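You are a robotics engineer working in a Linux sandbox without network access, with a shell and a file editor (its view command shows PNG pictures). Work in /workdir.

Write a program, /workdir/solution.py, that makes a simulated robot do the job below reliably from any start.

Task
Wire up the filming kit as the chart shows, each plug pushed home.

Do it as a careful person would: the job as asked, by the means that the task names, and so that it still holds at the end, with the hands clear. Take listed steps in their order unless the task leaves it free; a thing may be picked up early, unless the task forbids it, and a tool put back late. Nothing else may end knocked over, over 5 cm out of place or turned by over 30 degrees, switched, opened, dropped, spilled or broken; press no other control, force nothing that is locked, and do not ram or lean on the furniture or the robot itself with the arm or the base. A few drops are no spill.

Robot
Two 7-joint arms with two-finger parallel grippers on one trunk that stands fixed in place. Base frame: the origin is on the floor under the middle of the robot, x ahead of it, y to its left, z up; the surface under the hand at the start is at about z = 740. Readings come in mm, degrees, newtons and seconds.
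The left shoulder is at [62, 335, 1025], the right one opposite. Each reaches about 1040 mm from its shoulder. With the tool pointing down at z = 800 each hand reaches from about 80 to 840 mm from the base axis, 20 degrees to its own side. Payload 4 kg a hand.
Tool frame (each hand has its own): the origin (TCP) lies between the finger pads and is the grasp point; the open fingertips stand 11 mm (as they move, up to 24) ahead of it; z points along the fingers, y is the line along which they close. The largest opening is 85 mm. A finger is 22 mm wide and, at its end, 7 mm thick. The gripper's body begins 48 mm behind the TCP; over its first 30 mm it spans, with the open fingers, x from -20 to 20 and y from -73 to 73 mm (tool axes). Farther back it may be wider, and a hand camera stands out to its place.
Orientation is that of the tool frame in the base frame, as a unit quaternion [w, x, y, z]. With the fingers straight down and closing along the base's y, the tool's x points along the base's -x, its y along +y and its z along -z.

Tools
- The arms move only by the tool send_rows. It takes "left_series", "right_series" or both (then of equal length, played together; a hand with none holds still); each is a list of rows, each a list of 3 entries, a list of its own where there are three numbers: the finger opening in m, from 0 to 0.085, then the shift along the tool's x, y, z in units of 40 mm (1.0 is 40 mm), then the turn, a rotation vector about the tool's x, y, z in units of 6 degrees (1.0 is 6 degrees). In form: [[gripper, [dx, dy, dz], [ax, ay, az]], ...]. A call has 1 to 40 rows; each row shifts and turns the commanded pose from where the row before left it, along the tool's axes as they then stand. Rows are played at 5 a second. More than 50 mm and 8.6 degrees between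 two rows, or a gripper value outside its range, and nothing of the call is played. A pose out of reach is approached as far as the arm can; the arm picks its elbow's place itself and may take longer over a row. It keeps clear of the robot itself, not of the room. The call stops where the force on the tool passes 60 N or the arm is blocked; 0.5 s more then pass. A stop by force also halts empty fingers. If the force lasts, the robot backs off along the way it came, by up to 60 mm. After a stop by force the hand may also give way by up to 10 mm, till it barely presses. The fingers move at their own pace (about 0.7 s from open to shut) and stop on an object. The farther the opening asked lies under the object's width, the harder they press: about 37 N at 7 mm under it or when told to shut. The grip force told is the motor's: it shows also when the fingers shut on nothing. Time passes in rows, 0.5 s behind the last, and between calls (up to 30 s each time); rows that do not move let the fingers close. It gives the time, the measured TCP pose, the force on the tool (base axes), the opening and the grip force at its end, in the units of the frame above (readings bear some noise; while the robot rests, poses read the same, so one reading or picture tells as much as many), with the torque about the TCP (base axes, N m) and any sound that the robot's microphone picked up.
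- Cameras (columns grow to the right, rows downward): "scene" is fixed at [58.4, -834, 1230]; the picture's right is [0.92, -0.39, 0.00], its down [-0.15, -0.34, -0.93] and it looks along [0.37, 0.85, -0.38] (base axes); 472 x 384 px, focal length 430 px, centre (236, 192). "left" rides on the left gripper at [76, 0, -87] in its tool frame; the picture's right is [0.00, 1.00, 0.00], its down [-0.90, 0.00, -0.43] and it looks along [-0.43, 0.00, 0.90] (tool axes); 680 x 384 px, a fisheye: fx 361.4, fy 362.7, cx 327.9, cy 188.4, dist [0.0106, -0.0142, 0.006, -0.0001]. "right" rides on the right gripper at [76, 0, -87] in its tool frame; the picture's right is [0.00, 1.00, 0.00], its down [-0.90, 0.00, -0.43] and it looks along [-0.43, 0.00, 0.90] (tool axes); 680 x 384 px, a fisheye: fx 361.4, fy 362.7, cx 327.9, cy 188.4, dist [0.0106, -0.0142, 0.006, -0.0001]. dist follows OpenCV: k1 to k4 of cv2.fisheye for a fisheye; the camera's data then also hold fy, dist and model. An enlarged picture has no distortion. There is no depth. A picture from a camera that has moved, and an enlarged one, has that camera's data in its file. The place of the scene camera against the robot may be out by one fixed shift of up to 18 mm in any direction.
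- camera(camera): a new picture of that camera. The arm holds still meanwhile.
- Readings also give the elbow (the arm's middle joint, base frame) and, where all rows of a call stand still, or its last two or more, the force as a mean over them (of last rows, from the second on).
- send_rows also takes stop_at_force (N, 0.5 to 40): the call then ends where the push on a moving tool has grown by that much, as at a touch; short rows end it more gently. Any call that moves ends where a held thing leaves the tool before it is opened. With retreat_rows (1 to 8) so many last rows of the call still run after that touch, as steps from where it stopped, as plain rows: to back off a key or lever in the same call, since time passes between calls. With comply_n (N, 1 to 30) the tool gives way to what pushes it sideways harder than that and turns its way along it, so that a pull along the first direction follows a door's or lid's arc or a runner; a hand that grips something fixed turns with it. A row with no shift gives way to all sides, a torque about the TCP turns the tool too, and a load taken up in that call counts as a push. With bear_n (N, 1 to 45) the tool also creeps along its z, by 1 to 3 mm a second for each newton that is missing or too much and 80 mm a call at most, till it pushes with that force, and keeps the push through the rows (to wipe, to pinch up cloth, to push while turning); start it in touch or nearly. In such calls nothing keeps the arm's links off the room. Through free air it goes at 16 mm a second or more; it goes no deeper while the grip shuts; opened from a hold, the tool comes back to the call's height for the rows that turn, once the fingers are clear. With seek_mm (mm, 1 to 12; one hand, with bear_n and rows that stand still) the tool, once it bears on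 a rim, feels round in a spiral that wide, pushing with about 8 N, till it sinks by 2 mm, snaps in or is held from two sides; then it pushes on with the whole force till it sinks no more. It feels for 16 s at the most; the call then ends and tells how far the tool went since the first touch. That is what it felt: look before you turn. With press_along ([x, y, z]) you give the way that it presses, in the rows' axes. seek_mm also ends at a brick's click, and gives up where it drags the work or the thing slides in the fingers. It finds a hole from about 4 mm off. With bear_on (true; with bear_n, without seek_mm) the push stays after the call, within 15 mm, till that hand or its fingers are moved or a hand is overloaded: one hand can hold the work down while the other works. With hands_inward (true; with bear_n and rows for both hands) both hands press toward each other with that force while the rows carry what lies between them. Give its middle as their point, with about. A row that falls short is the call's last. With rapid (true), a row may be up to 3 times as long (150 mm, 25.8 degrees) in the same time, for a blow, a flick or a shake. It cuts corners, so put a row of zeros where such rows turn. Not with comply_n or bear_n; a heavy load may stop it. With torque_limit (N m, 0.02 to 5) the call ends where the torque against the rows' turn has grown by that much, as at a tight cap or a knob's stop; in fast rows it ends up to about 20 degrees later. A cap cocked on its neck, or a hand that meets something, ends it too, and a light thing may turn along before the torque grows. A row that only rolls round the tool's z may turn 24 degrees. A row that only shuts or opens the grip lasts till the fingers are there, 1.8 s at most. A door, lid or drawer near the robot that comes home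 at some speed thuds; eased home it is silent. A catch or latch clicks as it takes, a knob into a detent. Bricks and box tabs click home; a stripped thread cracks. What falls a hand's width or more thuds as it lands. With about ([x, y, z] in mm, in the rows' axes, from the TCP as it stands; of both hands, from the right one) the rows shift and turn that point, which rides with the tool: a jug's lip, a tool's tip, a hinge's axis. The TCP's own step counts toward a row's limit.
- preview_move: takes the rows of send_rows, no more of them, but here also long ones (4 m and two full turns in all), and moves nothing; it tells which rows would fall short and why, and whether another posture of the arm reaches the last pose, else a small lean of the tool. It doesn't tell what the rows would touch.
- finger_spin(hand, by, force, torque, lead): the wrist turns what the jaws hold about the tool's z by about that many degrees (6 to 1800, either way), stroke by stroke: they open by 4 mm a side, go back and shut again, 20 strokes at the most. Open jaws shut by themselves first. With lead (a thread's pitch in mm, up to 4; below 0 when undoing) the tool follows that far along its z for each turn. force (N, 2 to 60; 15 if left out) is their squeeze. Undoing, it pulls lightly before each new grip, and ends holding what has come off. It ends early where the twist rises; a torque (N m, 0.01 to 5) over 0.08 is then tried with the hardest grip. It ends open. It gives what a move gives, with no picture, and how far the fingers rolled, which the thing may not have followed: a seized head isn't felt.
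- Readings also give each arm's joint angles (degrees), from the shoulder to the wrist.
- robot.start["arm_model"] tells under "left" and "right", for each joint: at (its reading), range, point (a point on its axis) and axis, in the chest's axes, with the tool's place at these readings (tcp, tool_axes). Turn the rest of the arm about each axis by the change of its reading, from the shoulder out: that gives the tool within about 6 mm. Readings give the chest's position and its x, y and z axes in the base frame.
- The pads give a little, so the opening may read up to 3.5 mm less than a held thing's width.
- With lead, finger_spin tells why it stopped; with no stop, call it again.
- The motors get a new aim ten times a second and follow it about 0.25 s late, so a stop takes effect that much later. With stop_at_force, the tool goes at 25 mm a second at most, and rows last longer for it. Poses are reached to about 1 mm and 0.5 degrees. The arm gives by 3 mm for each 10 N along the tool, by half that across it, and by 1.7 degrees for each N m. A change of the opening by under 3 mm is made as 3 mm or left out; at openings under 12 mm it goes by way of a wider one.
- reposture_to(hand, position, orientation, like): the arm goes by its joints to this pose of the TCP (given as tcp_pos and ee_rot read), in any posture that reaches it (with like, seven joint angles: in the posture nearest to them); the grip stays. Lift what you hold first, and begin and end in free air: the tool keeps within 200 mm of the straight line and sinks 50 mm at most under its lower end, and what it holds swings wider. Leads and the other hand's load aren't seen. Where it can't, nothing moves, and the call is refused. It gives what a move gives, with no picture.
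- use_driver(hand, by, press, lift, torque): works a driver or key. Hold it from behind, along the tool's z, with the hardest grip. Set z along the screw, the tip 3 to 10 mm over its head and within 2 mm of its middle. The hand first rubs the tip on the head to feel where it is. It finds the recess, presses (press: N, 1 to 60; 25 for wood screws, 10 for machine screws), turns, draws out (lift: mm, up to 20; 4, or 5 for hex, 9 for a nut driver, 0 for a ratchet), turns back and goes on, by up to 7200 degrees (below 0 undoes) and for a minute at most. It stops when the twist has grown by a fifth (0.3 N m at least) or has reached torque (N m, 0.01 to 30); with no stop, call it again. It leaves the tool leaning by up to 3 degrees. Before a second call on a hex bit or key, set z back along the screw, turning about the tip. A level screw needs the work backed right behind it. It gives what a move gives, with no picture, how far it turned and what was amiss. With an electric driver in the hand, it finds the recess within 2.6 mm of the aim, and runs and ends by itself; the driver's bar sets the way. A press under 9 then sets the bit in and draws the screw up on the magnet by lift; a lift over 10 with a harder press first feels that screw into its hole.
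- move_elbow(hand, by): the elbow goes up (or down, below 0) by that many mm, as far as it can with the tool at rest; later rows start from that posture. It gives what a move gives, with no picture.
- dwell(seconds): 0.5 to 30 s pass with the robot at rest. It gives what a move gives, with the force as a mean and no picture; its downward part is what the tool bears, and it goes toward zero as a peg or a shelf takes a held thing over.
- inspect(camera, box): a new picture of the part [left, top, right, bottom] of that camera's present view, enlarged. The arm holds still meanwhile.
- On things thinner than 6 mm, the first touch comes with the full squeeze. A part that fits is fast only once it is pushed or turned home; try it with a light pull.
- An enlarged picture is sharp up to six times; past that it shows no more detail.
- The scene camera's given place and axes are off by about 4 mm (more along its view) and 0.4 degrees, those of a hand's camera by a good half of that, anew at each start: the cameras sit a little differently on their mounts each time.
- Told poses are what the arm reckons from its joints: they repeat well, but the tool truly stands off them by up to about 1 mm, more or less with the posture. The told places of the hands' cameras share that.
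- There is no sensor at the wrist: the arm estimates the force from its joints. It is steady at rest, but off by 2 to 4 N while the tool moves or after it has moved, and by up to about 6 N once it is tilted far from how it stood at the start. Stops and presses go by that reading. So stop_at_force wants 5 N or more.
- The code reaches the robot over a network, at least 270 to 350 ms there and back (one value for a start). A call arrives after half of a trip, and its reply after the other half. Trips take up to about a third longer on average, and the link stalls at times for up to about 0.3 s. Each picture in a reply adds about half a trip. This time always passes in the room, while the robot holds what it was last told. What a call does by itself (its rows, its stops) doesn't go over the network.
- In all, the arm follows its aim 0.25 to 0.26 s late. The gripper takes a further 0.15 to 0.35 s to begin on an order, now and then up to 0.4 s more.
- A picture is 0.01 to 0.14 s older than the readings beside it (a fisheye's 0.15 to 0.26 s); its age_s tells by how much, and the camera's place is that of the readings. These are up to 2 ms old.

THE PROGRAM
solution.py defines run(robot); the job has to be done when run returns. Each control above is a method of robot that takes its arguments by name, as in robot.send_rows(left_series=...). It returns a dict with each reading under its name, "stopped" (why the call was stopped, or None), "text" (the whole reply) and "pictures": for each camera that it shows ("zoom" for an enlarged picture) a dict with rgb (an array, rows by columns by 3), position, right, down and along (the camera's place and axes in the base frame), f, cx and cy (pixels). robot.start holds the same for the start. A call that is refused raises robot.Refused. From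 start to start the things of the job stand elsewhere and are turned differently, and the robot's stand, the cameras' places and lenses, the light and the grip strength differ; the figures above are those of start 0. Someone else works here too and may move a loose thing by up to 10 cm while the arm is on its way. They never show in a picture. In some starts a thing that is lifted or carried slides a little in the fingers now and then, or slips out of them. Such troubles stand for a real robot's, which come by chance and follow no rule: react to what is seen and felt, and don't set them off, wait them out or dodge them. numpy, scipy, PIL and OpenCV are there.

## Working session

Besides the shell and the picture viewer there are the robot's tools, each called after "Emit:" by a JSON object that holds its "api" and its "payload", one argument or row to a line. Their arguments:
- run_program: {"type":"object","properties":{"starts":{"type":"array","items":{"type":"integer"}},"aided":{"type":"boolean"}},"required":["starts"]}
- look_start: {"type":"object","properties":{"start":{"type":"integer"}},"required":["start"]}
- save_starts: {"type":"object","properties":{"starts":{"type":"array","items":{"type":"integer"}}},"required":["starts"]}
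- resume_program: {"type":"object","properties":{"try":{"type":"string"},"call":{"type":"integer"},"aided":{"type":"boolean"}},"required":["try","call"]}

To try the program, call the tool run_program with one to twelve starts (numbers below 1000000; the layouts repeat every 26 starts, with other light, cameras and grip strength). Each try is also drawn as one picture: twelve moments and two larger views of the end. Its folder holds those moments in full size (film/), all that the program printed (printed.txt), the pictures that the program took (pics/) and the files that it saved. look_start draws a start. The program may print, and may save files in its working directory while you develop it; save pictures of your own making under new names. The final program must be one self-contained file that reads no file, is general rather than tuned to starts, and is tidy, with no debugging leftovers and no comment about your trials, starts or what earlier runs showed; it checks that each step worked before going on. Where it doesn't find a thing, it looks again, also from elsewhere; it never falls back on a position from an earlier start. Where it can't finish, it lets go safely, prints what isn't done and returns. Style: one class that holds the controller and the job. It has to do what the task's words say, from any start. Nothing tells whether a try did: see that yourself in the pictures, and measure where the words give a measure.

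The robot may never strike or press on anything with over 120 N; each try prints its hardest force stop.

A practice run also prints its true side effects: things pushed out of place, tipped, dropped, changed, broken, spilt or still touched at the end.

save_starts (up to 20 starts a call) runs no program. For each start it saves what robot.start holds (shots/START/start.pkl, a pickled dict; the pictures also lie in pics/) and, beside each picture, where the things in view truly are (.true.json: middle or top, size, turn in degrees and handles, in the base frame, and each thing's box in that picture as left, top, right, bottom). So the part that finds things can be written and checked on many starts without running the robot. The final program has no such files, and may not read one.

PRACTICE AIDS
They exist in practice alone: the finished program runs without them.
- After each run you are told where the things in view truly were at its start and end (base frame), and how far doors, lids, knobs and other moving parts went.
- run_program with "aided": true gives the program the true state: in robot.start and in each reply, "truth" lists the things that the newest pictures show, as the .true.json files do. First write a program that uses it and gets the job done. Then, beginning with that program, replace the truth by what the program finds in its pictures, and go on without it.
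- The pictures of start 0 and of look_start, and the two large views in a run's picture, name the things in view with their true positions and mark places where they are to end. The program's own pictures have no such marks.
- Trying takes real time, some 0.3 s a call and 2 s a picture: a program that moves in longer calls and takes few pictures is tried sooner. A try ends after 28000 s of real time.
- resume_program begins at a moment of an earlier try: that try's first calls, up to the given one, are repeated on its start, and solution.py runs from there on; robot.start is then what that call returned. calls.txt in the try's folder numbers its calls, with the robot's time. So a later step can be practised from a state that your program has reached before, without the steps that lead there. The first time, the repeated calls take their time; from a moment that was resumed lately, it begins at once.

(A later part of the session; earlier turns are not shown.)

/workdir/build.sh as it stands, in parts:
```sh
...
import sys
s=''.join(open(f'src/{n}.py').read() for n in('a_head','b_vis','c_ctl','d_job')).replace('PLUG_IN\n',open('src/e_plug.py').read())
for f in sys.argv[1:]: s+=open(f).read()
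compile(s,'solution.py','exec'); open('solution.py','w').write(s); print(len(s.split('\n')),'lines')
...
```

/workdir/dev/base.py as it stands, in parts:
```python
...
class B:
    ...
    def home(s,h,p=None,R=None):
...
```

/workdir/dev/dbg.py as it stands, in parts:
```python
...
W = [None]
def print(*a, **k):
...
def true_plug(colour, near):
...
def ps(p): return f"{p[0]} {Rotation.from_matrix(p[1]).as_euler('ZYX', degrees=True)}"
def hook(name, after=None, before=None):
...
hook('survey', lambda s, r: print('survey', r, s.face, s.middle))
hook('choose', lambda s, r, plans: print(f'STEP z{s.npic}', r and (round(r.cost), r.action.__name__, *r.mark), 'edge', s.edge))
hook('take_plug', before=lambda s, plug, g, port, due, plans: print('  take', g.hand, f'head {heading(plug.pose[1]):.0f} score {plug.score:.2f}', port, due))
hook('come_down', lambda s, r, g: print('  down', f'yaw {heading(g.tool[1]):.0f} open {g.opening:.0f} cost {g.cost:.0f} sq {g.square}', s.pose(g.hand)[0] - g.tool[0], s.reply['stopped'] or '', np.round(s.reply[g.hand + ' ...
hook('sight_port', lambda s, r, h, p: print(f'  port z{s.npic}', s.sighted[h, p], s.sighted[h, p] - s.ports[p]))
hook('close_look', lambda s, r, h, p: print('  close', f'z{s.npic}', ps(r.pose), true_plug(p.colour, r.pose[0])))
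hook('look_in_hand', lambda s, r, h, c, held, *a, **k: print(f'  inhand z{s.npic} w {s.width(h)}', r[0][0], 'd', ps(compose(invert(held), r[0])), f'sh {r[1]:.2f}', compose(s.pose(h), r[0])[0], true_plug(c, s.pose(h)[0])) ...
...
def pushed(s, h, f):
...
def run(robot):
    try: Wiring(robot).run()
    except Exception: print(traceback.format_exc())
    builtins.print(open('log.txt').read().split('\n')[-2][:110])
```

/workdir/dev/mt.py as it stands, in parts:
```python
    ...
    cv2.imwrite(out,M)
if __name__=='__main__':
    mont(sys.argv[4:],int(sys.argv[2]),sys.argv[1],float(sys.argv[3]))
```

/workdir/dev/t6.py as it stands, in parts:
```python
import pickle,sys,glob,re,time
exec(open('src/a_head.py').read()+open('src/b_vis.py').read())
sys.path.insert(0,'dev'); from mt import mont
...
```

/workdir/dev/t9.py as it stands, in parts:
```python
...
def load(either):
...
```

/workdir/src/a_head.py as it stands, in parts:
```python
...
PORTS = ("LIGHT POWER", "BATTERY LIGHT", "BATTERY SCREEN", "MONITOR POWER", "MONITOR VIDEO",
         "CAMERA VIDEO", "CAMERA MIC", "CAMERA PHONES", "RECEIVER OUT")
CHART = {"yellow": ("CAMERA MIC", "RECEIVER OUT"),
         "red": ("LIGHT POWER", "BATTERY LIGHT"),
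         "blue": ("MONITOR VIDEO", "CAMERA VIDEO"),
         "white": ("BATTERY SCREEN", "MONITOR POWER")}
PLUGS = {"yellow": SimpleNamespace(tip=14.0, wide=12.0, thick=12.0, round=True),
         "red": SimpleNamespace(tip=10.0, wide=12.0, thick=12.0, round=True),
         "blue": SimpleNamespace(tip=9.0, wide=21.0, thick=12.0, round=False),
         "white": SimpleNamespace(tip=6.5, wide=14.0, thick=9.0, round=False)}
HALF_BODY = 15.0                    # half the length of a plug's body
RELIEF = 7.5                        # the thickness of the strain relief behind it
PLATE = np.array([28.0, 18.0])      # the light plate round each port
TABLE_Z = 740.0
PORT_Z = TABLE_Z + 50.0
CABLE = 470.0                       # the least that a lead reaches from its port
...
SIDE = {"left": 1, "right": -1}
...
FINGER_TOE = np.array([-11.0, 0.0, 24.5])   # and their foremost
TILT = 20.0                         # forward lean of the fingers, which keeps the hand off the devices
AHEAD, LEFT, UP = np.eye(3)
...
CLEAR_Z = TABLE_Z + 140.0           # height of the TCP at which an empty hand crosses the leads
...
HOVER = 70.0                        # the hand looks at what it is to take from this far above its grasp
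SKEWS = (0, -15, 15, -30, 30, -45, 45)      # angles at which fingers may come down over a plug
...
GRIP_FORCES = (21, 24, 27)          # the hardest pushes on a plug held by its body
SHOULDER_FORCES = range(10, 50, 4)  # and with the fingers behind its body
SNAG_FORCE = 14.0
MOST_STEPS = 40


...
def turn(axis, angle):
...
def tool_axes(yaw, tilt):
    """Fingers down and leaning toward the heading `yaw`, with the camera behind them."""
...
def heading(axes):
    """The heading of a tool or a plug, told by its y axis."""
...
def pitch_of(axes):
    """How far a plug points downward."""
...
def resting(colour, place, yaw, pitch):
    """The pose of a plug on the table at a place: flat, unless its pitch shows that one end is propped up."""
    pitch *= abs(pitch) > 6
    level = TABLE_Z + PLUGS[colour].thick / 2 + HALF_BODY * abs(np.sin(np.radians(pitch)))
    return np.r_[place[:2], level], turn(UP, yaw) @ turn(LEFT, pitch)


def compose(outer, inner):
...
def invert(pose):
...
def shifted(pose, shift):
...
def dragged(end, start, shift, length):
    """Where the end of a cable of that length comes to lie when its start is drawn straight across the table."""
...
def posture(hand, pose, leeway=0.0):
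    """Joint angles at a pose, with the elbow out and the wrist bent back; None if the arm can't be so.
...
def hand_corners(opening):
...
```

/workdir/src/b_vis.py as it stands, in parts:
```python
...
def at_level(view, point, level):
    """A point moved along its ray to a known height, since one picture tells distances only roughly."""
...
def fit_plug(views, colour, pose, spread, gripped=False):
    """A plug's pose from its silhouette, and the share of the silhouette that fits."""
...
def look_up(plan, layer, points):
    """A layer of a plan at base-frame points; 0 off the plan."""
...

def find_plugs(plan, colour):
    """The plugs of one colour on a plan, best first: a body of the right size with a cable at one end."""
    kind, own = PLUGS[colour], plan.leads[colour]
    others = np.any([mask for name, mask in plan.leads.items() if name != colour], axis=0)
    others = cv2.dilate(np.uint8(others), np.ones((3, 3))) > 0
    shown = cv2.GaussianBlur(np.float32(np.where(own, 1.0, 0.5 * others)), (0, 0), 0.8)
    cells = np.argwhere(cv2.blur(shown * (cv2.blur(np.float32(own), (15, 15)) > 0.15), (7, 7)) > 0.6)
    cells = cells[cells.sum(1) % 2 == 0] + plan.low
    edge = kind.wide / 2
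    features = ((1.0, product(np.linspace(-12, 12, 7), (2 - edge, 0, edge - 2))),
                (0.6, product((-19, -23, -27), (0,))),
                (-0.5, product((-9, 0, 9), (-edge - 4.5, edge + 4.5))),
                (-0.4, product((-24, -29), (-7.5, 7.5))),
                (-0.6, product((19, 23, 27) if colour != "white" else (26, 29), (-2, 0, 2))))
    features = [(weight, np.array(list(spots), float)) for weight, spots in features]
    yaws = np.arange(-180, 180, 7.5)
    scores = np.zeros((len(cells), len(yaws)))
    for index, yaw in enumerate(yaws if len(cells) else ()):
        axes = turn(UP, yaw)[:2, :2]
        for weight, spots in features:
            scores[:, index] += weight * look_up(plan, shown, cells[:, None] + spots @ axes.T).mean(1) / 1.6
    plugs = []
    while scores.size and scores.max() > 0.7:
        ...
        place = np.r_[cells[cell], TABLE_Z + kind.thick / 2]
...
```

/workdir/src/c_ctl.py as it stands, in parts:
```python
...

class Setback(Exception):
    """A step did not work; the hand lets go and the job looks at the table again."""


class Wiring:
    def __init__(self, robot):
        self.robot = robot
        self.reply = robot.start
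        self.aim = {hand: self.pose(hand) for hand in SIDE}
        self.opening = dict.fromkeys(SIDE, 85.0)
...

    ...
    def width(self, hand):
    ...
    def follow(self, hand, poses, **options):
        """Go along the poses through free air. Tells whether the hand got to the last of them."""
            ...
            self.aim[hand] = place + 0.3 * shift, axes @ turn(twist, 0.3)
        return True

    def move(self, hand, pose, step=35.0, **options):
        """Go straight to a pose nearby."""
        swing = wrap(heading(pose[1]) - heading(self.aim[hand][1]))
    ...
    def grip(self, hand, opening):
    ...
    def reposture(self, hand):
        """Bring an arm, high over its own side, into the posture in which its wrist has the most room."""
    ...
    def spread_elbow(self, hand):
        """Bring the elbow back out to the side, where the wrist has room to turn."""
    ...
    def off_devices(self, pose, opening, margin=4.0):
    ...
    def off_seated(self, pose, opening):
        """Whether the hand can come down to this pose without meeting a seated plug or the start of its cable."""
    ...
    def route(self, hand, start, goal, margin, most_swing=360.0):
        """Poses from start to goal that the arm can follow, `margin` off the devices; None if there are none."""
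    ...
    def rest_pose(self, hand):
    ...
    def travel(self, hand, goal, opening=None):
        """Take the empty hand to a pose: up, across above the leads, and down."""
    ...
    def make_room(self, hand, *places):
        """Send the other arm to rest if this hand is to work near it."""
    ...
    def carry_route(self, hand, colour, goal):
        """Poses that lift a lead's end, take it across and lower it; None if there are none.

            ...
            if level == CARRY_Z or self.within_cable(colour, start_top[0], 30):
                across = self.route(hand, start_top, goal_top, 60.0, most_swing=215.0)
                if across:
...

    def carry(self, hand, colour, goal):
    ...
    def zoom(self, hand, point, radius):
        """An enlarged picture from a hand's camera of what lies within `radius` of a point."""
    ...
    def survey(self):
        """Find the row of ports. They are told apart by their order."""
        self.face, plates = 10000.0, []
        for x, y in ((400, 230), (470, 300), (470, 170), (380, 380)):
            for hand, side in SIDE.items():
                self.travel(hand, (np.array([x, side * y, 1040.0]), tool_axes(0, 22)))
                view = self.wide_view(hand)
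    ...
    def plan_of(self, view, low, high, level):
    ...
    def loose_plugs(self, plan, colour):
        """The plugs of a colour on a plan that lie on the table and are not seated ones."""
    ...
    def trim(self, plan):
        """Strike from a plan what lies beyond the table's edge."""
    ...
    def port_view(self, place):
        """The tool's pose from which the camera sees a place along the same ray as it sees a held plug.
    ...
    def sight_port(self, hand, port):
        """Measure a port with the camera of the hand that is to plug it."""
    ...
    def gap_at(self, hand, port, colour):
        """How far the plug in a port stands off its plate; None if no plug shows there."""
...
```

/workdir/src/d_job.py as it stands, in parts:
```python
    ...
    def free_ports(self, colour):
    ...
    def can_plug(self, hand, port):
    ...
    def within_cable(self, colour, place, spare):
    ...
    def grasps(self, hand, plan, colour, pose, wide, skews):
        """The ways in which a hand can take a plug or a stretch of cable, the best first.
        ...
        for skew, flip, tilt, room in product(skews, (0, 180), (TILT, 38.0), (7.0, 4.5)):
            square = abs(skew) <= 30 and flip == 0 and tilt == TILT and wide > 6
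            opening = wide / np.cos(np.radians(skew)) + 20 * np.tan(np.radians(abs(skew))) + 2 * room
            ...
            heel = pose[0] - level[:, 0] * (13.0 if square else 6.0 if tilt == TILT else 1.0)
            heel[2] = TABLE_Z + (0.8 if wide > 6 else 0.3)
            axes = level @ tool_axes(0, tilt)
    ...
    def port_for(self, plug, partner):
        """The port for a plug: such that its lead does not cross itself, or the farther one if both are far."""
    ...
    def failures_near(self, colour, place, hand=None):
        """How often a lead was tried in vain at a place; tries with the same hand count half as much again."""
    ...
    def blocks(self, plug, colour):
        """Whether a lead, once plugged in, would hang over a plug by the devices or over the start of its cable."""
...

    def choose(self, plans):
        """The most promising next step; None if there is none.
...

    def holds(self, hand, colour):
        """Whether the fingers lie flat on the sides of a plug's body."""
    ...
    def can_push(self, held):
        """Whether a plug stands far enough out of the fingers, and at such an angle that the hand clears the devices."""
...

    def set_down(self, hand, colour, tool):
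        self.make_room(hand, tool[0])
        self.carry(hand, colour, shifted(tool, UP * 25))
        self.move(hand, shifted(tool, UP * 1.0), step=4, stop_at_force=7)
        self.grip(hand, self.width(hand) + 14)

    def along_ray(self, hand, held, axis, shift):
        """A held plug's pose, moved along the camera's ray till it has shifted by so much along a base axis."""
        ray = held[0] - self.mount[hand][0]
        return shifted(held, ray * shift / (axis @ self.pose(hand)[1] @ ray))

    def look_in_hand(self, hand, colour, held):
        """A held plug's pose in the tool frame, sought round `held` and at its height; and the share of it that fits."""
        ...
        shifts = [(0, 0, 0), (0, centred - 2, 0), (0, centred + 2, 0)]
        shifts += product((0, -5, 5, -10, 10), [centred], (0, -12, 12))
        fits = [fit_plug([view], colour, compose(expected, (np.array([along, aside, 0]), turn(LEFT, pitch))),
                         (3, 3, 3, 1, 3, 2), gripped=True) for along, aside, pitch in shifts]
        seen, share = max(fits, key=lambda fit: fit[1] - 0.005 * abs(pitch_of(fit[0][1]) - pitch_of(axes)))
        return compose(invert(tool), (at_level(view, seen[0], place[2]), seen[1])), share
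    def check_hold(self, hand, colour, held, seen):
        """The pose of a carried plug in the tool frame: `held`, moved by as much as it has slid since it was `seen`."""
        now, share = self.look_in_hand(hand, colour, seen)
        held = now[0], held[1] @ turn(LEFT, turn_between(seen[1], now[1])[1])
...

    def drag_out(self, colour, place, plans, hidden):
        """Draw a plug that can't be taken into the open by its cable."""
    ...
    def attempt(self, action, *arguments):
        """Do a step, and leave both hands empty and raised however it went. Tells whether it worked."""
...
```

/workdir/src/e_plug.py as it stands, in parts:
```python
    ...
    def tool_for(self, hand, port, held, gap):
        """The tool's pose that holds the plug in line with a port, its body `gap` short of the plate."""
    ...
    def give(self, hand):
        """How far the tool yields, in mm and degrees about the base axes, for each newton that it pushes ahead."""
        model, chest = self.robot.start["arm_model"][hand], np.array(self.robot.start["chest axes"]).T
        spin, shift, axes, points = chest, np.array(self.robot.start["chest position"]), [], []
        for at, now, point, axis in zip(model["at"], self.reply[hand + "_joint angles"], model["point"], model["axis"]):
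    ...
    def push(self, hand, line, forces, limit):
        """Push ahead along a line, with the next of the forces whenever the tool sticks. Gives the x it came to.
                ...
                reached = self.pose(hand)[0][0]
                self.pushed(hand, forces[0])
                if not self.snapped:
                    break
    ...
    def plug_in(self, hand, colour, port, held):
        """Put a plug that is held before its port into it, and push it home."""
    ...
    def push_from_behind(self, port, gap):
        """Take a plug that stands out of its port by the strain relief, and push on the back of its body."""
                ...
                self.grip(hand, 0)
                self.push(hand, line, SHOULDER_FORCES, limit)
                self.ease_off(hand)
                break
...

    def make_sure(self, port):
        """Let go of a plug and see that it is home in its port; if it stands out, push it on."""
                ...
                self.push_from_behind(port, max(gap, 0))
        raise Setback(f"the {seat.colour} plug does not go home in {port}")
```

View /workdir/runs/014_start0/film.png

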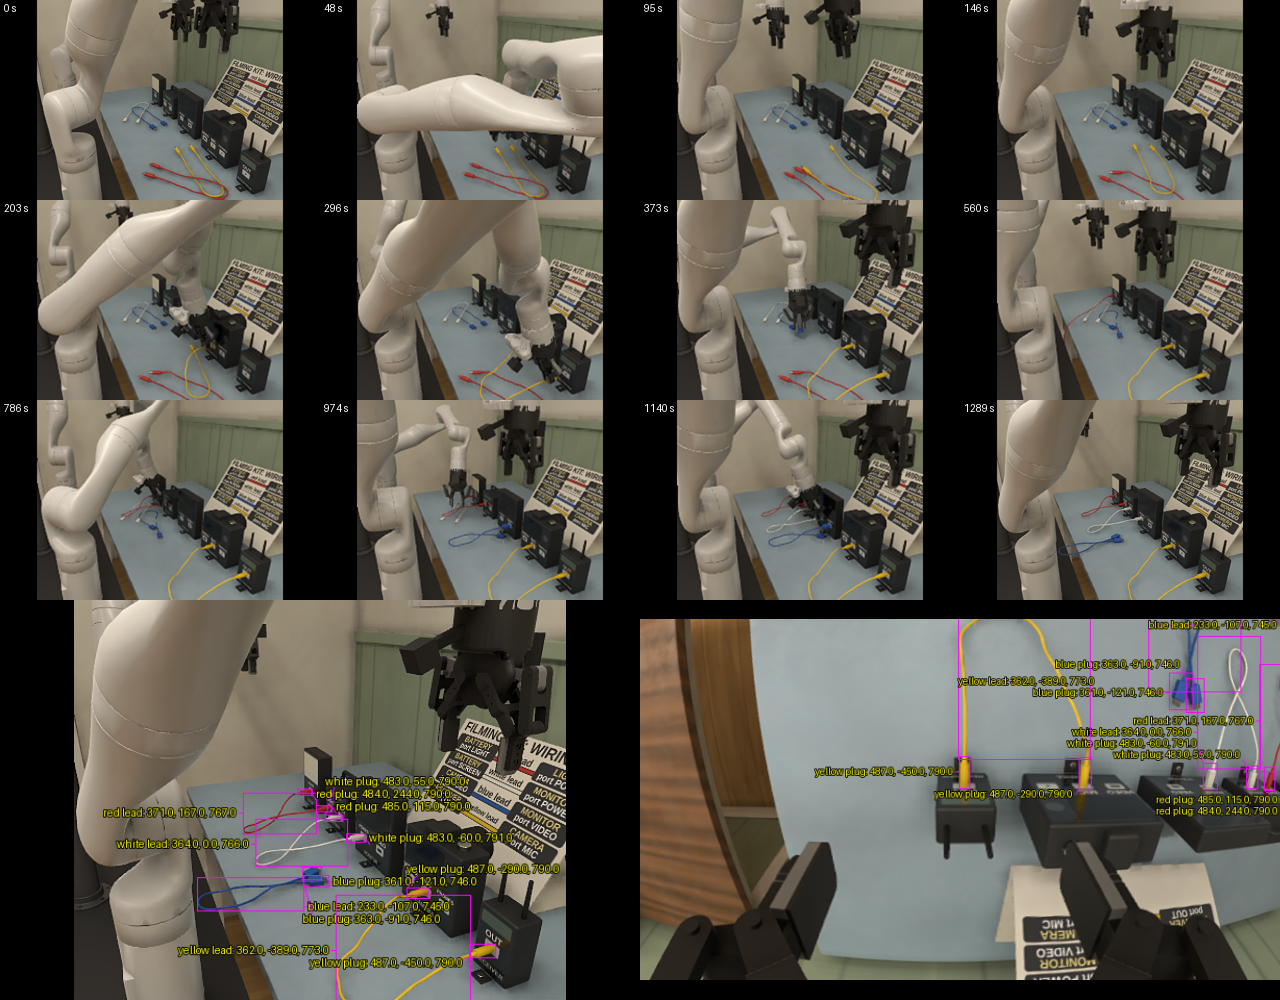

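```bash
cd /workdir && cp -r src src_014 && python3 - <<'E'
import re
def sub(path, old, new, count=1):
    s=open(path).read()
    assert s.count(old)>=1, (path, old[:60])
    open(path,'w').write(s.replace(old,new,count))
def between_marks(path, start, end, new):
    s=open(path).read(); i=s.index(start); j=s.index(end,i)
    open(path,'w').write(s[:i]+new+s[j:])
A,B,C,D,Ee='src/a_head.py','src/b_vis.py','src/c_ctl.py','src/d_job.py','src/e_plug.py'

sub(A,'''SHOULDER_FORCES = range(10, 50, 4)  # and with the fingers behind its body
SNAG_FORCE = 14.0
MOST_STEPS = 40
''','''SHOULDER_FORCES = (14, 22, 30, 38, 45)      # and with the fingers behind its body
ROCKS = ((0, 0, 0), (0, 0, 3), (0, 0, -3), (0, 2, 0), (0, -2, 0))   # how it is rocked meanwhile, to straighten it
SNAG_FORCE = 14.0
LEASH = 400.0                       # how far one plug may go from the other without dragging it along
TIP_OVER = 50.0                     # the roll at which a flat plug that stands on its edge is let go
MOST_STEPS = 45

Setback = RuntimeError              # a step did not work: the hand lets go, and the job looks at the table again
''')
sub(A,"    pitch *= abs(pitch) > 6\n","    pitch *= abs(pitch) > 4\n")
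sub(C,'''class Setback(Exception):
    """A step did not work; the hand lets go and the job looks at the table again."""


''','')

sub(B,'''def find_plugs(plan, colour):
    """The plugs of one colour on a plan, best first: a body of the right size with a cable at one end."""
    kind, own = PLUGS[colour], plan.leads[colour]
    others = np.any([mask for name, mask in plan.leads.items() if name != colour], axis=0)
    others = cv2.dilate(np.uint8(others), np.ones((3, 3))) > 0
    shown = cv2.GaussianBlur(np.float32(np.where(own, 1.0, 0.5 * others)), (0, 0), 0.8)
''','''def other_leads(plan, colour):
    return np.any([mask for name, mask in plan.leads.items() if name != colour], axis=0)


def lead_layer(plan, colour):
    """A layer that is 1 where a lead shows, and a half where another lead may hide it."""
    hidden = cv2.dilate(np.uint8(other_leads(plan, colour)), np.ones((3, 3)))
    return cv2.GaussianBlur(np.float32(np.where(plan.leads[colour], 1.0, 0.5 * hidden)), (0, 0), 0.8)


def find_plugs(plan, colour):
    """The plugs of one colour on a plan, best first: a body of the right size with a cable at one end."""
    kind, own, shown = PLUGS[colour], plan.leads[colour], lead_layer(plan, colour)
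''')
open(B,'a').write('''

def trace(plan, colour, start, yaw):
    """Points along a cable, TRACE_STEP apart, from a start on it and at first toward `yaw`, as far as it shows."""
    shown, bends = lead_layer(plan, colour), np.arange(-45, 46, 5)
    points, sure, doubt = [np.r_[start[:2], TABLE_Z + 2]], 1, 0.0
    while len(points) * TRACE_STEP < CABLE + 100 and doubt < 4:
        ways = np.c_[np.cos(np.radians(yaw + bends)), np.sin(np.radians(yaw + bends)), 0 * bends]
        ahead = look_up(plan, shown, points[-1] + ways[:, None] * np.arange(3, 16, 2)[:, None]).mean(1)
        best = np.argmax(ahead - 0.004 * np.abs(bends))
        points.append(points[-1] + TRACE_STEP * ways[best])
        yaw, here = yaw + bends[best], look_up(plan, shown, points[-1:])[0]
        sure, doubt = (len(points), 0.0) if here > 0.6 else (sure, doubt + 1 - here)
    return np.array(points[:sure])


def settle(plan, colour, stretch):
    """The pose of a stretch of cable on a plan, sought round where it was expected; and how much of it shows."""
    options = [compose(stretch, (LEFT * aside, turn(UP, bend)))
               for aside, bend in product(sorted(range(-12, 13), key=abs), range(-20, 21, 5))]
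    lines = np.array([place + np.outer(np.arange(-14, 15, 2), axes[:, 0]) for place, axes in options])
    shares = look_up(plan, cv2.GaussianBlur(lead_layer(plan, colour), (0, 0), 1.2), lines).mean(1)
    best = np.argmax(shares - 0.01 * np.linalg.norm(lines.mean(1) - stretch[0], axis=1))
    return options[best], shares[best]
''')
sub(A,"MOST_STEPS = 45\n","TRACE_STEP = 5.0\nMOST_STEPS = 45\n")

sub(D,'''        others = np.any([mask for name, mask in plan.leads.items() if name != colour], axis=0)
        anything = others | plan.leads[colour]
''','''        others = other_leads(plan, colour)
        anything = others | plan.leads[colour]
''')
between_marks(D,'    def choose(self, plans):','    def holds(self, hand, colour):','''    def loose_ends(self, colour, plans):
        """The loose plugs of a lead, each from the plan that shows it best, with its port and the other's place."""
        plugs = []
        for plug in sorted((plug for plan in plans for plug in self.loose_plugs(plan, colour)),
                           key=lambda plug: np.linalg.norm(plug.pose[0] - plug.plan.eye) / 2000 - plug.score):
            if all(np.linalg.norm(plug.pose[0] - other.pose[0]) > 18 for other in plugs):
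                plugs.append(plug)
        plugs = plugs[:len(self.free_ports(colour))]
        for plug in plugs:
            partner = next((other for other in plugs if other is not plug), None)
            plug.port, plug.partner = self.port_for(plug, partner), partner and partner.pose[0]
        return plugs

    def lost_ends(self, colour, plugs, plans):
        """Strands of a lead that end where no plug of it shows, each as its plan and its points from that end on."""
        known = [plug.pose[0] for plug in plugs] + [self.ports[port] for port in CHART[colour] if port in self.seated]
        for plan in plans:
            cells = np.argwhere(cv2.blur(np.float32(plan.leads[colour]), (3, 3)) > 0.9) + plan.low
            for cell, yaw in product(cells[::len(cells) // 5 + 1], range(0, 360, 90)):
                strand = trace(plan, colour, cell, yaw)[::-1]
                if (len(strand) > 10 and abs(strand[0][1] - plan.eye[1]) < 370
                        and all(np.linalg.norm((strand[0] - end)[:2]) > 55 for end in known)):
                    yield plan, strand

    def goes_direct(self, grasp, plug):
        """Whether a plug taken by this grasp can go straight on to its port."""
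        before_port = self.ports[plug.port] + [-55, 0, 70], tool_axes(0, TILT)
        return bool(grasp.square and self.can_plug(grasp.hand, plug.port)
                    and self.route(grasp.hand, shifted(grasp.tool, UP * 90), before_port, 60.0, MOST_SWING))

    def choose(self, plans):
        """The most promising next step; None if there is none.

        The leads go in the order of the chart, but plugs that a lead would cover are first taken out of its way.
        A lead that lies far from its ports is brought there one end at a time.
        """
        def offer(cost, place, hand, action, *arguments):
            cost += 25 * self.failures_near(colour, place, hand)
            steps.append(SimpleNamespace(cost=cost, mark=(colour, place, hand), action=action, arguments=arguments))

        steps = []
        for rank, colour in enumerate(CHART):
            plugs = self.loose_ends(colour, plans)
            for plug in plugs:
                (place, axes), target = plug.pose, self.ports[plug.port]
                urgency = next(early for early, name in enumerate(CHART) if name == colour or self.blocks(plug, name))
                due = urgency == rank and (plug.partner is None or np.linalg.norm(plug.partner - target) < LEASH)
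                cost = 130 * urgency - 70 * (place[0] > self.face - 85) + 20 * (urgency < rank)
                cost += 100 * max(0, 0.85 - plug.score) + 0.01 * abs(target[1] - place[1])
                for hand in SIDE:
                    for grasp in self.grasps(hand, plug.plan, colour, plug.pose, PLUGS[colour].wide, SKEWS)[:1]:
                        direct = due and self.goes_direct(grasp, plug)
                        far = max(0, -SIDE[hand] * target[1]) * direct + max(0, -SIDE[hand] * place[1])
                        offer(cost + grasp.cost + 25 * (not direct) + 0.04 * far, place, hand,
                              self.take_plug, plug, grasp, due, plans)
                strand = trace(plug.plan, colour, place - 25 * axes[:, 0], heading(axes) + 180)
                offer(cost + 60, place, None, self.drag_out, colour, plug.plan, np.vstack([place, strand]))
            if len(plugs) < len(self.free_ports(colour)):
                for plan, strand in self.lost_ends(colour, plugs, plans):
                    cost = 130 * rank + 60 - 0.2 * len(strand) - 20 * self.hangs(strand)
                    offer(cost, strand[0], None, self.drag_out, colour, plan, strand)
        return min(steps, key=lambda step: step.cost, default=None)

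    def hangs(self, strand):
        """Whether a strand's end hangs over the table's edge."""
        return strand[0][0] < self.edge + 15

    def spot_for(self, hand, plug, held, plans):
        """The tool's pose at which to set a plug down, in the clear and so that it can be taken square."""
        colour, target = plug.colour, self.ports[plug.port]
        lone = plug.partner is None
        clearances = [cv2.distanceTransform(np.uint8(~(other_leads(plan, colour) | plan.leads[colour] & (not lone))),
                                            cv2.DIST_L2, 3) for plan in plans]
        anchor, spots = plug.pose[0] - 130 * plug.pose[1][:, 0], []
        for x, y in product(np.arange(self.edge + 60, self.face - 95, 20.0), np.arange(-400, 401, 25.0)):
            place = np.array([x, self.middle + y, TABLE_Z + PLUGS[colour].thick / 2])
            trail = place - anchor
            pose = place, turn(UP, np.degrees(np.arctan2(trail[1], trail[0])))
            plan, clearance = min(zip(plans, clearances), key=lambda pair: abs(pair[0].eye[1] - place[1]))
            room = look_up(plan, clearance, place + np.outer((-25, -8, 8, 25), pose[1][:, 0])).min()
            cost = (0.1 * np.linalg.norm(place - plug.pose[0]) + 0.3 * max(0, 130 - np.linalg.norm(trail))
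                    + 2 * max(0, 28 - room) + 0.03 * abs(place[1] - target[1])
                    + 0.05 * abs(self.face - 150 - x) + 30 * self.failures_near(colour, place))
            if not lone:
                cost += 0.5 * max(0, np.linalg.norm(place - target) - LEASH + 40)
                cost += 0.7 * max(0, np.linalg.norm(place - plug.partner) - LEASH)
            if self.within_cable(colour, place, 60):
                spots.append((cost, pose))
        takers = [taker for taker in SIDE if self.can_plug(taker, plug.port)]
        on_edge = not PLUGS[colour].round and abs(self.width(hand) - PLUGS[colour].thick) < 2
        rolls = np.array([1, -1]) * (-1) ** len(self.failures) * TIP_OVER if on_edge else [0.0]
        for (_, pose), roll in product(sorted(spots, key=lambda spot: spot[0]), rolls):
            tool = compose((pose[0], pose[1] @ turn(AHEAD, roll)), invert(held))
            lowest = (tool[0] + hand_corners(self.width(hand) + 14) @ tool[1].T)[:, 2].min()
            tool = shifted(tool, UP * max(0.0, TABLE_Z + 0.5 - lowest))
            retakes = [(pose[0] + pose[1] @ [-10, 0, 22] + shift, pose[1] @ tool_axes(yaw, TILT))
                       for yaw, shift in product((-15, 15), (-15 * AHEAD, 15 * AHEAD, 120 * UP))]
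            if (all(posture(hand, shifted(tool, UP * rise)) is not None for rise in (0, 120))
                    and all(self.off_devices(grasp, 45) and self.off_seated(grasp, 45) for grasp in [tool, *retakes])
                    and any(all(posture(taker, retake) is not None for retake in retakes) for taker in takers)
                    and self.carry_route(hand, colour, shifted(tool, UP * 25))):
                return tool
        raise Setback("no room to set the plug down")

    # ------------------------------------------------------------ the steps

    def close_look(self, plug, grasp):
        """Find a plug again from just above it; a second picture, from beside that, tells how it is pitched.

        Tells what share of its outline fits.
        """
        hand, colour, place = grasp.hand, plug.colour, plug.pose[0]
        above = shifted(grasp.tool, UP * (CLEAR_Z - grasp.tool[0][2]))
        besides = [shifted(above, aside * above[1][:, 1]) for aside in (120, -120, 70, -70)]
        besides = [pose for pose in besides if self.off_devices(pose, 50, 25) and posture(hand, pose) is not None]
        views = []
        for pose in besides[:1]:
            self.travel(hand, pose, 50)
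            views.append(self.zoom(hand, place, 50))
        self.travel(hand, shifted(grasp.tool, UP * HOVER), 50)
        self.spread_elbow(hand)
        views.append(self.zoom(hand, place, 75))
        plug.plan = self.plan_of(views[-1], place[:2] - 80, place[:2] + 80, place[2])
        self.trim(plug.plan)
        near = [seen for seen in self.loose_plugs(plug.plan, colour) if np.linalg.norm(seen.pose[0] - place) < 35]
        if not near:
            raise Setback("the plug is not where it was seen")
        place, axes = min(near, key=lambda seen: np.linalg.norm(seen.pose[0] - place) - 50 * seen.score).pose
        guesses = [((at_level(views[-1], place, place[2] + rise), axes @ turn(LEFT, pitch) @ turn(AHEAD, roll)))
                   for rise, pitch, roll in ((0, 0, 0), (4, 0, 0), (4, -15, 0), (4, 15, 0), (4, 0, 90))]
        (place, axes), share = max((fit_plug(views, colour, guess, (5, 5, 3, 3, 5, 10)) for guess in guesses),
                                   key=lambda fit: fit[1])
        plug.pose = resting(colour, place, np.degrees(np.arctan2(axes[1, 0], axes[0, 0])), pitch_of(axes))
        return share

    def come_down(self, grasp):
        """Lower the open fingers to a grasp, stopping at a touch, and shut them."""
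        hand = grasp.hand
        self.travel(hand, shifted(grasp.tool, UP * HOVER), grasp.opening)
        if not self.move(hand, shifted(grasp.tool, UP * 30), step=15, stop_at_force=12):
            raise Setback("something is in the way")
        self.move(hand, grasp.tool, step=3, stop_at_force=7)
        if self.pose(hand)[0][2] > grasp.tool[0][2] + 6:
            raise Setback("the fingers met something")
        self.grip(hand, 0)

    def take_plug(self, plug, grasp, due, plans):
        """Take a loose plug and plug it in, if that is due and the grasp allows; else move it into the open."""
        hand, colour, port, kind = grasp.hand, plug.colour, plug.port, PLUGS[plug.colour]
        self.make_room(hand, plug.pose[0], self.ports[port])
        if due and grasp.square and self.can_plug(hand, port):
            self.sight_port(hand, port)
        plain = self.close_look(plug, grasp) > 0.5
        options = self.grasps(hand, plug.plan, colour, plug.pose, kind.wide, SKEWS)
        if not options:
            raise Setback("the plug can't be taken as it lies")
        self.come_down(options[0])
        if self.width(hand) < 0.5 * kind.thick:
            raise Setback("the fingers shut on nothing")
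        tool, (place, axes) = self.pose(hand), plug.pose
        flat = self.holds(hand, colour)
        yaw = heading(axes) + flat * ((heading(tool[1]) - heading(axes) + 90) % 180 - 90)
        held = compose(invert(tool), resting(colour, place, yaw, pitch_of(axes)))
        if due and plain and flat and options[0].square and (hand, port) in self.sighted:
            seen, share = self.look_in_hand(hand, colour, held, (0,))
            hold = seen[0], held[1]
            before_port = self.tool_for(hand, port, hold, kind.tip + 25)
            if share > 0.5 and self.can_push(hold) and self.carry_route(hand, colour, before_port):
                self.carry(hand, colour, before_port)
                self.plug_in(hand, colour, port, self.check_hold(hand, colour, hold, seen))
                return
        self.failures.append((colour, plug.pose[0], hand))
        self.set_down(hand, colour, self.spot_for(hand, plug, held, plans))

''')
between_marks(D,'    def set_down(self, hand, colour, tool):','    def along_ray(','''    def set_down(self, hand, colour, tool):
        self.make_room(hand, tool[0])
        self.carry(hand, colour, shifted(tool, UP * 25))
        self.release(hand, tool)

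    def release(self, hand, tool):
        """Lower what the hand holds till it touches the table, and draw the open fingers back from it."""
        self.move(hand, shifted(tool, UP * 1.0), step=4, stop_at_force=7)
        self.grip(hand, self.width(hand) + 14)
        self.move(hand, shifted(self.aim[hand], -30 * tool[1][:, 2]), step=10)

''')
sub(D,'''    def look_in_hand(self, hand, colour, held):''','''    def look_in_hand(self, hand, colour, held, pitches):''')
sub(D,"        shifts += product((0, -5, 5, -10, 10), [centred], (0, -12, 12))\n","        shifts += product((0, -5, 5, -10, 10), [centred], pitches)\n")
sub(D,"fit[1] - 0.005 * abs(","fit[1] - 0.012 * abs(")
sub(D,"self.look_in_hand(hand, colour, seen)","self.look_in_hand(hand, colour, seen, (0, -12, 12))")
between_marks(D,'    def drag_out(self','PLUG_IN','''    def drag_out(self, colour, plan, strand):
        """Draw the end of a strand, whose plug can't be taken or doesn't show, into the open by its cable."""
        self.failures.append((colour, strand[0], None))
        options = []
        for index, hand in product(range(3, min(len(strand) - 2, 48), 2), SIDE):
            along = strand[index + 2] - strand[index - 2]
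            stretch = strand[index], turn(UP, np.degrees(np.arctan2(along[1], along[0])))
            length = np.linalg.norm(np.diff(strand[:index + 1], axis=0), axis=1).sum()
            for grasp in self.grasps(hand, plan, colour, stretch, CORD, (0, -30, 30))[:1]:
                cost = grasp.cost + 0.15 * abs(length - 55 * (not self.hangs(strand))) - 0.02 * SIDE[hand] * stretch[0][1]
                options.append((cost + 10 * self.failures_near(colour, stretch[0], hand), grasp, stretch, length))
        if not options:
            raise Setback(f"the {colour} cable can't be taken either")
        _, grasp, stretch, length = min(options, key=lambda option: option[0])
        hand = grasp.hand
        self.failures.append((colour, stretch[0], hand))
        self.make_room(hand, stretch[0])
        self.travel(hand, shifted(grasp.tool, UP * HOVER), 50)
        self.spread_elbow(hand)
        close = self.plan_of(self.zoom(hand, stretch[0], 60), stretch[0][:2] - 50, stretch[0][:2] + 50, stretch[0][2])
        self.trim(close)
        stretch, share = settle(close, colour, stretch)
        options = self.grasps(hand, close, colour, stretch, CORD, (0, -15, 15, -30, 30))
        if share < 0.45 or not options:
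            raise Setback("the cable is not where it was seen")
        self.come_down(options[0])
        if self.width(hand) < 1:
            raise Setback("the fingers missed the cable")
        if self.hangs(strand):
            self.hoist(hand, colour)
        else:
            self.set_down(hand, colour, self.drag_goal(hand, colour, strand[0], stretch[0], length))

    def drag_goal(self, hand, colour, end, place, length):
        """The tool's pose that brings a lead's end into the open, when it is held `length` from it at a place."""
        goals = []
        for x, y in product(np.arange(self.edge + 40, self.face - 80, 25.0), np.arange(-300, 301, 30.0)):
            shift = np.array([x - place[0], y, 0])
            trailed, tool = dragged(end, place, shift, length), shifted(self.aim[hand], shift)
            if (self.within_cable(colour, place + shift, length + 30) and abs(place[1] + y - self.middle) < 480
                    and self.off_devices(tool, 30, 15) and self.off_seated(tool, 30)
                    and all(posture(hand, shifted(tool, UP * rise)) is not None for rise in (0, 120))):
                cost = max(0, trailed[0] - self.face + 120) + max(0, self.edge + 90 - trailed[0])
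                goals.append((cost + 0.1 * np.linalg.norm(shift) + 100 * (np.linalg.norm(trailed - end) < 50), tool))
        if not goals:
            raise Setback("no room to draw the cable")
        return min(goals, key=lambda goal: goal[0])[1]

    def hoist(self, hand, colour):
        """Raise a cable till the end that hangs over the table's edge is above the table, and lay it down there."""
        start = place, axes = self.aim[hand]
        y = next((self.ports[port][1] for port in CHART[colour] if port in self.seated), place[1])
        outward = 1 if y > self.ports[self.free_ports(colour)[0]][1] else -1
        for side, reach in product((outward, -outward), (200, 140)):
            top = np.array([self.face - 140, y - 50 * side, place[2] + 245]), axes
            goal = np.array([self.face - 150, y + reach * side, place[2]]), axes
            up, down = self.route(hand, start, top, 40.0), self.route(hand, top, shifted(goal, UP * 25), 40.0)
            if up and down:
                self.make_room(hand, top[0], goal[0])
                if not self.follow(hand, up + down, stop_at_force=SNAG_FORCE):
                    raise Setback("the cable caught on something")
                self.release(hand, goal)
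                return
        raise Setback("no room to raise the cable")

''')
sub(A,"PLATE = np.array","CORD = 4.5                          # and of the cable\nPLATE = np.array")
sub(A,"LEASH = 400.0 ","MOST_SWING = 215.0                  # a held plug is turned no farther, lest its cable wind round the fingers\nLEASH = 400.0 ")
sub(C,"most_swing=215.0","MOST_SWING")
sub(D,"flip == 0 and tilt == TILT and wide > 6","flip == 0 and tilt == TILT and wide > CORD")
sub(D,"(0.8 if wide > 6 else 0.3)","(0.8 if wide > CORD else 0.3)")

sub(Ee,"                self.push(hand, line, SHOULDER_FORCES, limit)\n","""                for force, rock in product(SHOULDER_FORCES, ROCKS):
                    self.push(hand, shifted(line, rock), (force,), limit)
""")
between_marks(Ee,'    def make_sure(self, port):','        raise Setback(f"the {seat.colour} plug does not go home in {port}")\n','''    def take_out(self, port):
        """Draw a plug that does not go home out of its port again."""
        seat, axes = self.seated[port], tool_axes(0, TILT)
        toe = np.array([self.sighted[seat.hand, port][0] - 9, seat.y, PORT_Z - 6])
        self.move(seat.hand, (toe - axes @ FINGER_TOE, axes), step=8, stop_at_force=10)
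        self.grip(seat.hand, 0)
        self.move(seat.hand, shifted(self.aim[seat.hand], -50 * AHEAD), step=5)
        if self.width(seat.hand) > RELIEF:
            del self.seated[port], self.sighted[seat.hand, port]

    def make_sure(self, port):
        """Let go of a plug and see that it is home in its port; if it stands out, push it on."""
        seat = self.seated[port]
        for last_look in (False, True):
            self.grip(seat.hand, PLUGS[seat.colour].wide + 14)
            self.move(seat.hand, self.port_view(self.sighted[seat.hand, port] - AHEAD * HALF_BODY), step=12)
            gap = self.gap_at(seat.hand, port, seat.colour)
            if gap is None:
                del self.seated[port]
                raise Setback(f"no {seat.colour} plug shows in {port}")
            seat.home = gap < (2.5 if seat.home else 1.5 if last_look else -np.inf)
            if seat.home:
                return
            if not last_look:
                self.push_from_behind(port, max(gap, 0))
        self.take_out(port)
''')
E
grep -n "def run" -A 24 src/d_job.py | head -40
```

```text
383:    def run(self):
384-        for hand in sorted(SIDE, key=lambda hand: -SIDE[hand] * self.aim[hand][0][1]):
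385-            self.reposture(hand)
386-        if not self.survey():
387-            print("Not done: the ports were not all found.")
388-            return
389-        wanted = [port for ports in CHART.values() for port in ports]
390-        stray = np.zeros(3)
391-        for number in range(MOST_STEPS):
392-            if len(self.seated) < len(wanted):
393-                worked = self.attempt(self.next_step, stray)
394-                stray = np.array([25 * np.cos(2.4 * number) - 10, 50 * np.sin(2.4 * number), 0]) * (not worked)
395-            elif all([self.attempt(self.recheck, port) for port in PORTS if port in self.seated]):
396-                break
397-        for hand in SIDE:
398-            self.attempt(self.travel, hand, self.rest_pose(hand), 85)
399-        missing = [port for port in wanted if port not in self.seated or not self.seated[port].home]
400-        print(f"Not done: no plug is home in {', '.join(missing)}." if missing else "All eight plugs are home.")
401-
402-
403:def run(robot):
404-    Wiring(robot).run()
```

```bash
cd /workdir && python3 - <<'E'
exec(open('dev/ed.py').read()) if False else None
open('dev/ed.py','w').write('''
def sub(path, old, new, count=1):
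    s=open(path).read()
    assert s.count(old)>=1, (path, old[:60])
    open(path,'w').write(s.replace(old,new,count))
def marks(path, start, end, new):
    s=open(path).read(); i=s.index(start); j=s.index(end,i)
    open(path,'w').write(s[:i]+new+s[j:])
A,B,C,D,Ee,G='src/a_head.py','src/b_vis.py','src/c_ctl.py','src/d_job.py','src/e_plug.py','dev/dbg.py'
''')
exec(open('dev/ed.py').read())
marks(D,'    def run(self):','def run(robot)','''    def wire_up(self):
        """Work till every port has its plug and all are seen to be home."""
        stray = np.zeros(3)
        for number in range(MOST_STEPS):
            if any(self.free_ports(colour) for colour in CHART):
                worked = self.attempt(self.next_step, stray)
                stray = np.array([25 * np.cos(2.4 * number) - 10, 50 * np.sin(2.4 * number), 0]) * (not worked)
            elif all([self.attempt(self.recheck, port) for port in PORTS if port in self.seated]):
                return

    def run(self):
        if any(self.attempt(self.survey) for _ in range(2)):
            self.wire_up()
        for hand in SIDE:
            self.attempt(self.travel, hand, self.rest_pose(hand), 85)
        missing = [port for ports in CHART.values() for port in ports
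                   if port not in self.seated or not self.seated[port].home]
        print(f"Not done: no plug is home in {', '.join(missing)}." if missing else "All eight plugs are home.")


''')
sub(C,'''        self.face, plates = 10000.0, []
''','''        self.face, plates = 10000.0, []
        for hand in sorted(SIDE, key=lambda hand: -SIDE[hand] * self.aim[hand][0][1]):
            self.reposture(hand)
''')
sub(C,'''                return True
        return False

    def plan_of''','''                return
        raise Setback("the ports were not all found")

    def plan_of''')
sub(C,"        self.reply = robot.start\n","        self.reply = self.start = robot.start\n")
sub(Ee,'self.robot.start["arm_model"][hand], np.array(self.robot.start["chest axes"]).T','self.start["arm_model"][hand], np.array(self.start["chest axes"]).T')
sub(Ee,'np.array(self.robot.start["chest position"])','np.array(self.start["chest position"])')
sub(Ee,"                self.pushed(hand, forces[0])\n","                self.pushed(hand, forces[0])  # DEV\n")
sub('build.sh',"for f in sys.argv[1:]","if len(sys.argv)==1: s=''.join(l for l in s.splitlines(True) if '# DEV' not in l)\nfor f in sys.argv[1:]")

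sub(G,"lambda s, plug, g, port, due, plans: print('  take', g.hand, f'head {heading(plug.pose[1]):.0f} score {plug.score:.2f}', port, due)","lambda s, plug, g, due, plans: print('  take', g.hand, f'head {heading(plug.pose[1]):.0f} score {plug.score:.2f}', plug.port, due)")
sub(G,"lambda s, r, h, p: print('  close', f'z{s.npic}', ps(r.pose), true_plug(p.colour, r.pose[0]))","lambda s, r, p, g: print('  close', f'z{s.npic}', ps(p.pose), f'sh {r:.2f}', true_plug(p.colour, p.pose[0]))")
sub(G,"f'yaw {heading(g.tool[1]):.0f} open","f'w {s.width(g.hand)} yaw {heading(g.tool[1]):.0f} open")
sub(G,"lambda s, r, plans: print(f'STEP z{s.npic}',","lambda s, r, plans: print(f'STEP z{s.npic} c{s.stepcall}',")
marks(G,"def run(robot):","    builtins.print(open",'''hook('drag_out', before=lambda s, c, plan, strand: print('  strand', len(strand), strand[0][:2], strand[len(strand) // 2][:2], strand[-1][:2]))
hook('hoist', before=lambda s, h, c: print('  hoist'))
hook('take_out', before=lambda s, p: print('  take_out'))
hook('route', lambda s, r, h, a, b, m, sw=360: r or sw < 360 or print('  no route', h, a[0], round(heading(a[1])), b[0], round(heading(b[1]))))
class Counted:
    def __init__(s, robot, n): s.r, s.n, s.start, s.Refused = robot, n, robot.start, robot.Refused
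    def __getattr__(s, name):
        def call(**k):
            r = getattr(s.r, name)(**k); s.n += 1; return r
        return call
def dump(s, stray):
    s.stepcall = s.robot.n
    d = {k: v for k, v in s.__dict__.items() if k not in ('robot', 'reply', 'start', 'lens', 'truth')}
    d['start'] = {k: s.start[k] for k in ('arm_model', 'chest axes', 'chest position')}
    d['lens'] = {h: SimpleNamespace(**{**vars(l), 'rgb': np.zeros(l.rgb.shape[:2] + (0,))}) for h, l in s.lens.items()}
    d['reply'] = {k: v for k, v in s.reply.items() if k not in ('pictures', 'truth')}
    pickle.dump(d, open(f'state_{s.robot.n}.pkl', 'wb'))
hook('next_step', before=dump)
STATE = None; FIRST = None
def run(robot):
    try:
        if STATE:
            import base64
            w = W[0] = Wiring.__new__(Wiring); w.__dict__.update(pickle.loads(base64.b64decode(STATE)))
            w.robot = Counted(robot, w.stepcall); Wiring.survey = lambda s: FIRST and FIRST(s)
            w.run()
        else: Wiring(Counted(robot, 0)).run()
    except Exception: print(traceback.format_exc())
''')
E
cat > dev/res.sh <<'E'
#!/bin/bash
# res.sh rundir call steps [python line]
cd /workdir
{ echo "STATE='$(base64 -w0 runs/$1/state_$2.pkl)'"; echo "MOST_STEPS=$3"; echo "$4"; } > dev/opt.py
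./build.sh dev/dbg.py dev/opt.py
E
chmod +x dev/res.sh; echo 'MOST_STEPS=30' > dev/opt.py; ./build.sh dev/dbg.py dev/opt.py
cat > dev/off.py <<'E'
# offline: run choose() on saved overviews
import sys,pickle,time,numpy as np,cv2
from types import SimpleNamespace
g={}; exec(''.join(open(f'src/{n}.py').read() for n in('a_head','b_vis','c_ctl','d_job')).replace('PLUG_IN\n',open('src/e_plug.py').read()),g)
np.set_printoptions(precision=0,suppress=True)
def view(d,n):
    P=pickle.load(open(f'runs/{d}/z{n:03d}.pkl','rb')); return SimpleNamespace(rgb=cv2.imread(f'runs/{d}/z{n:03d}.png')[:,:,::-1].copy(),eye=P['eye'],focal=P['focal'],axes=P['axes'],centre=P['centre']),P
def setup(d,n):
    l=[l for l in open(f'runs/{d}/log.txt') if 'survey' in l][0].split()
    w=g['Wiring'].__new__(g['Wiring']); w.face,w.middle=float(l[-2]),float(l[-1]); w.edge=w.face-298
    offs=np.array([340,210,150,35,-35,-145,-195,-245,-355.]); w.ports={p:np.array([w.face,w.middle-offs.mean()+o,790]) for p,o in zip(g['PORTS'],offs)}
    w.failures=[]; w.opening=dict(left=85,right=85); w.seated={}
    plans=[]
    for k in (n-1,n):
        v,P=view(d,k); y=P['tool'][0][1]
        plans.append(w.plan_of(v,(-np.inf,y-390),(np.inf,y+390),745)); w.trim(plans[-1]); plans[-1].view=v
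        for t in P['truth']:
            if 'plug' in t['name'] and abs(t['centre'][2]-790)<5:
                for p,q in w.ports.items():
                    if np.linalg.norm(q-t['centre'])<25: w.seated[p]=1
    return w,plans
if __name__=='__main__':
    ims=[]
    for a in sys.argv[1:]:
        d,n=a.split(':'); w,plans=setup(d,int(n)); t=time.time(); s=w.choose(plans)
        print(a,round(time.time()-t,1),s and (round(s.cost),s.action.__name__,s.mark, s.arguments[2] if s.action.__name__=='take_plug' else ''))
        for plan in plans:
            im=plan.view.rgb[:,:,::-1].copy()
            for c in g['CHART']:
                plugs=w.loose_ends(c,plans)
                S=[g['trace'](plan,c,p.pose[0]-25*p.pose[1][:,0],g['heading'](p.pose[1])+180) for p in plugs if p.plan is plan]
                if len(plugs)<len(w.free_ports(c)): S+=[s for p,s in w.lost_ends(c,plugs,plans) if p is plan]
                for s in S:
                    px=g['project'](plan.view,s+[0,0,3]).astype(int)
                    for q in px[::2]: cv2.circle(im,tuple(map(int,q)),1,(0,255,0),-1)
                    cv2.circle(im,tuple(map(int,px[0])),5,(255,0,255),1); cv2.circle(im,tuple(map(int,px[-1])),4,(0,0,0),2)
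            ims.append(im[60:380])
    cv2.imwrite('v/a.png',np.vstack([np.hstack(ims[i:i+2]) for i in range(0,len(ims),2)]))
E
python3 dev/off.py 014_start0:4 014_start0:41 014_start0:68 014_start11:101 014_start14:50
```

```text
1358 lines
014_start0:4 1.1 (-8, 'drag_out', ('yellow', array([ 460., -220.,  746.]), None), '')
014_start0:41 0.8 (158, 'drag_out', ('red', array([203., 219., 742.]), None), '')
014_start0:68 0.8 (251, 'drag_out', ('blue', array([ 439., -124.,  746.]), None), '')
014_start11:101 0.9 (443, 'take_plug', ('white', array([491.,   4., 744.]), 'left'), True)
014_start14:50 0.8 (262, 'take_plug', ('blue', array([401., 180., 746.]), 'left'), np.True_)
```

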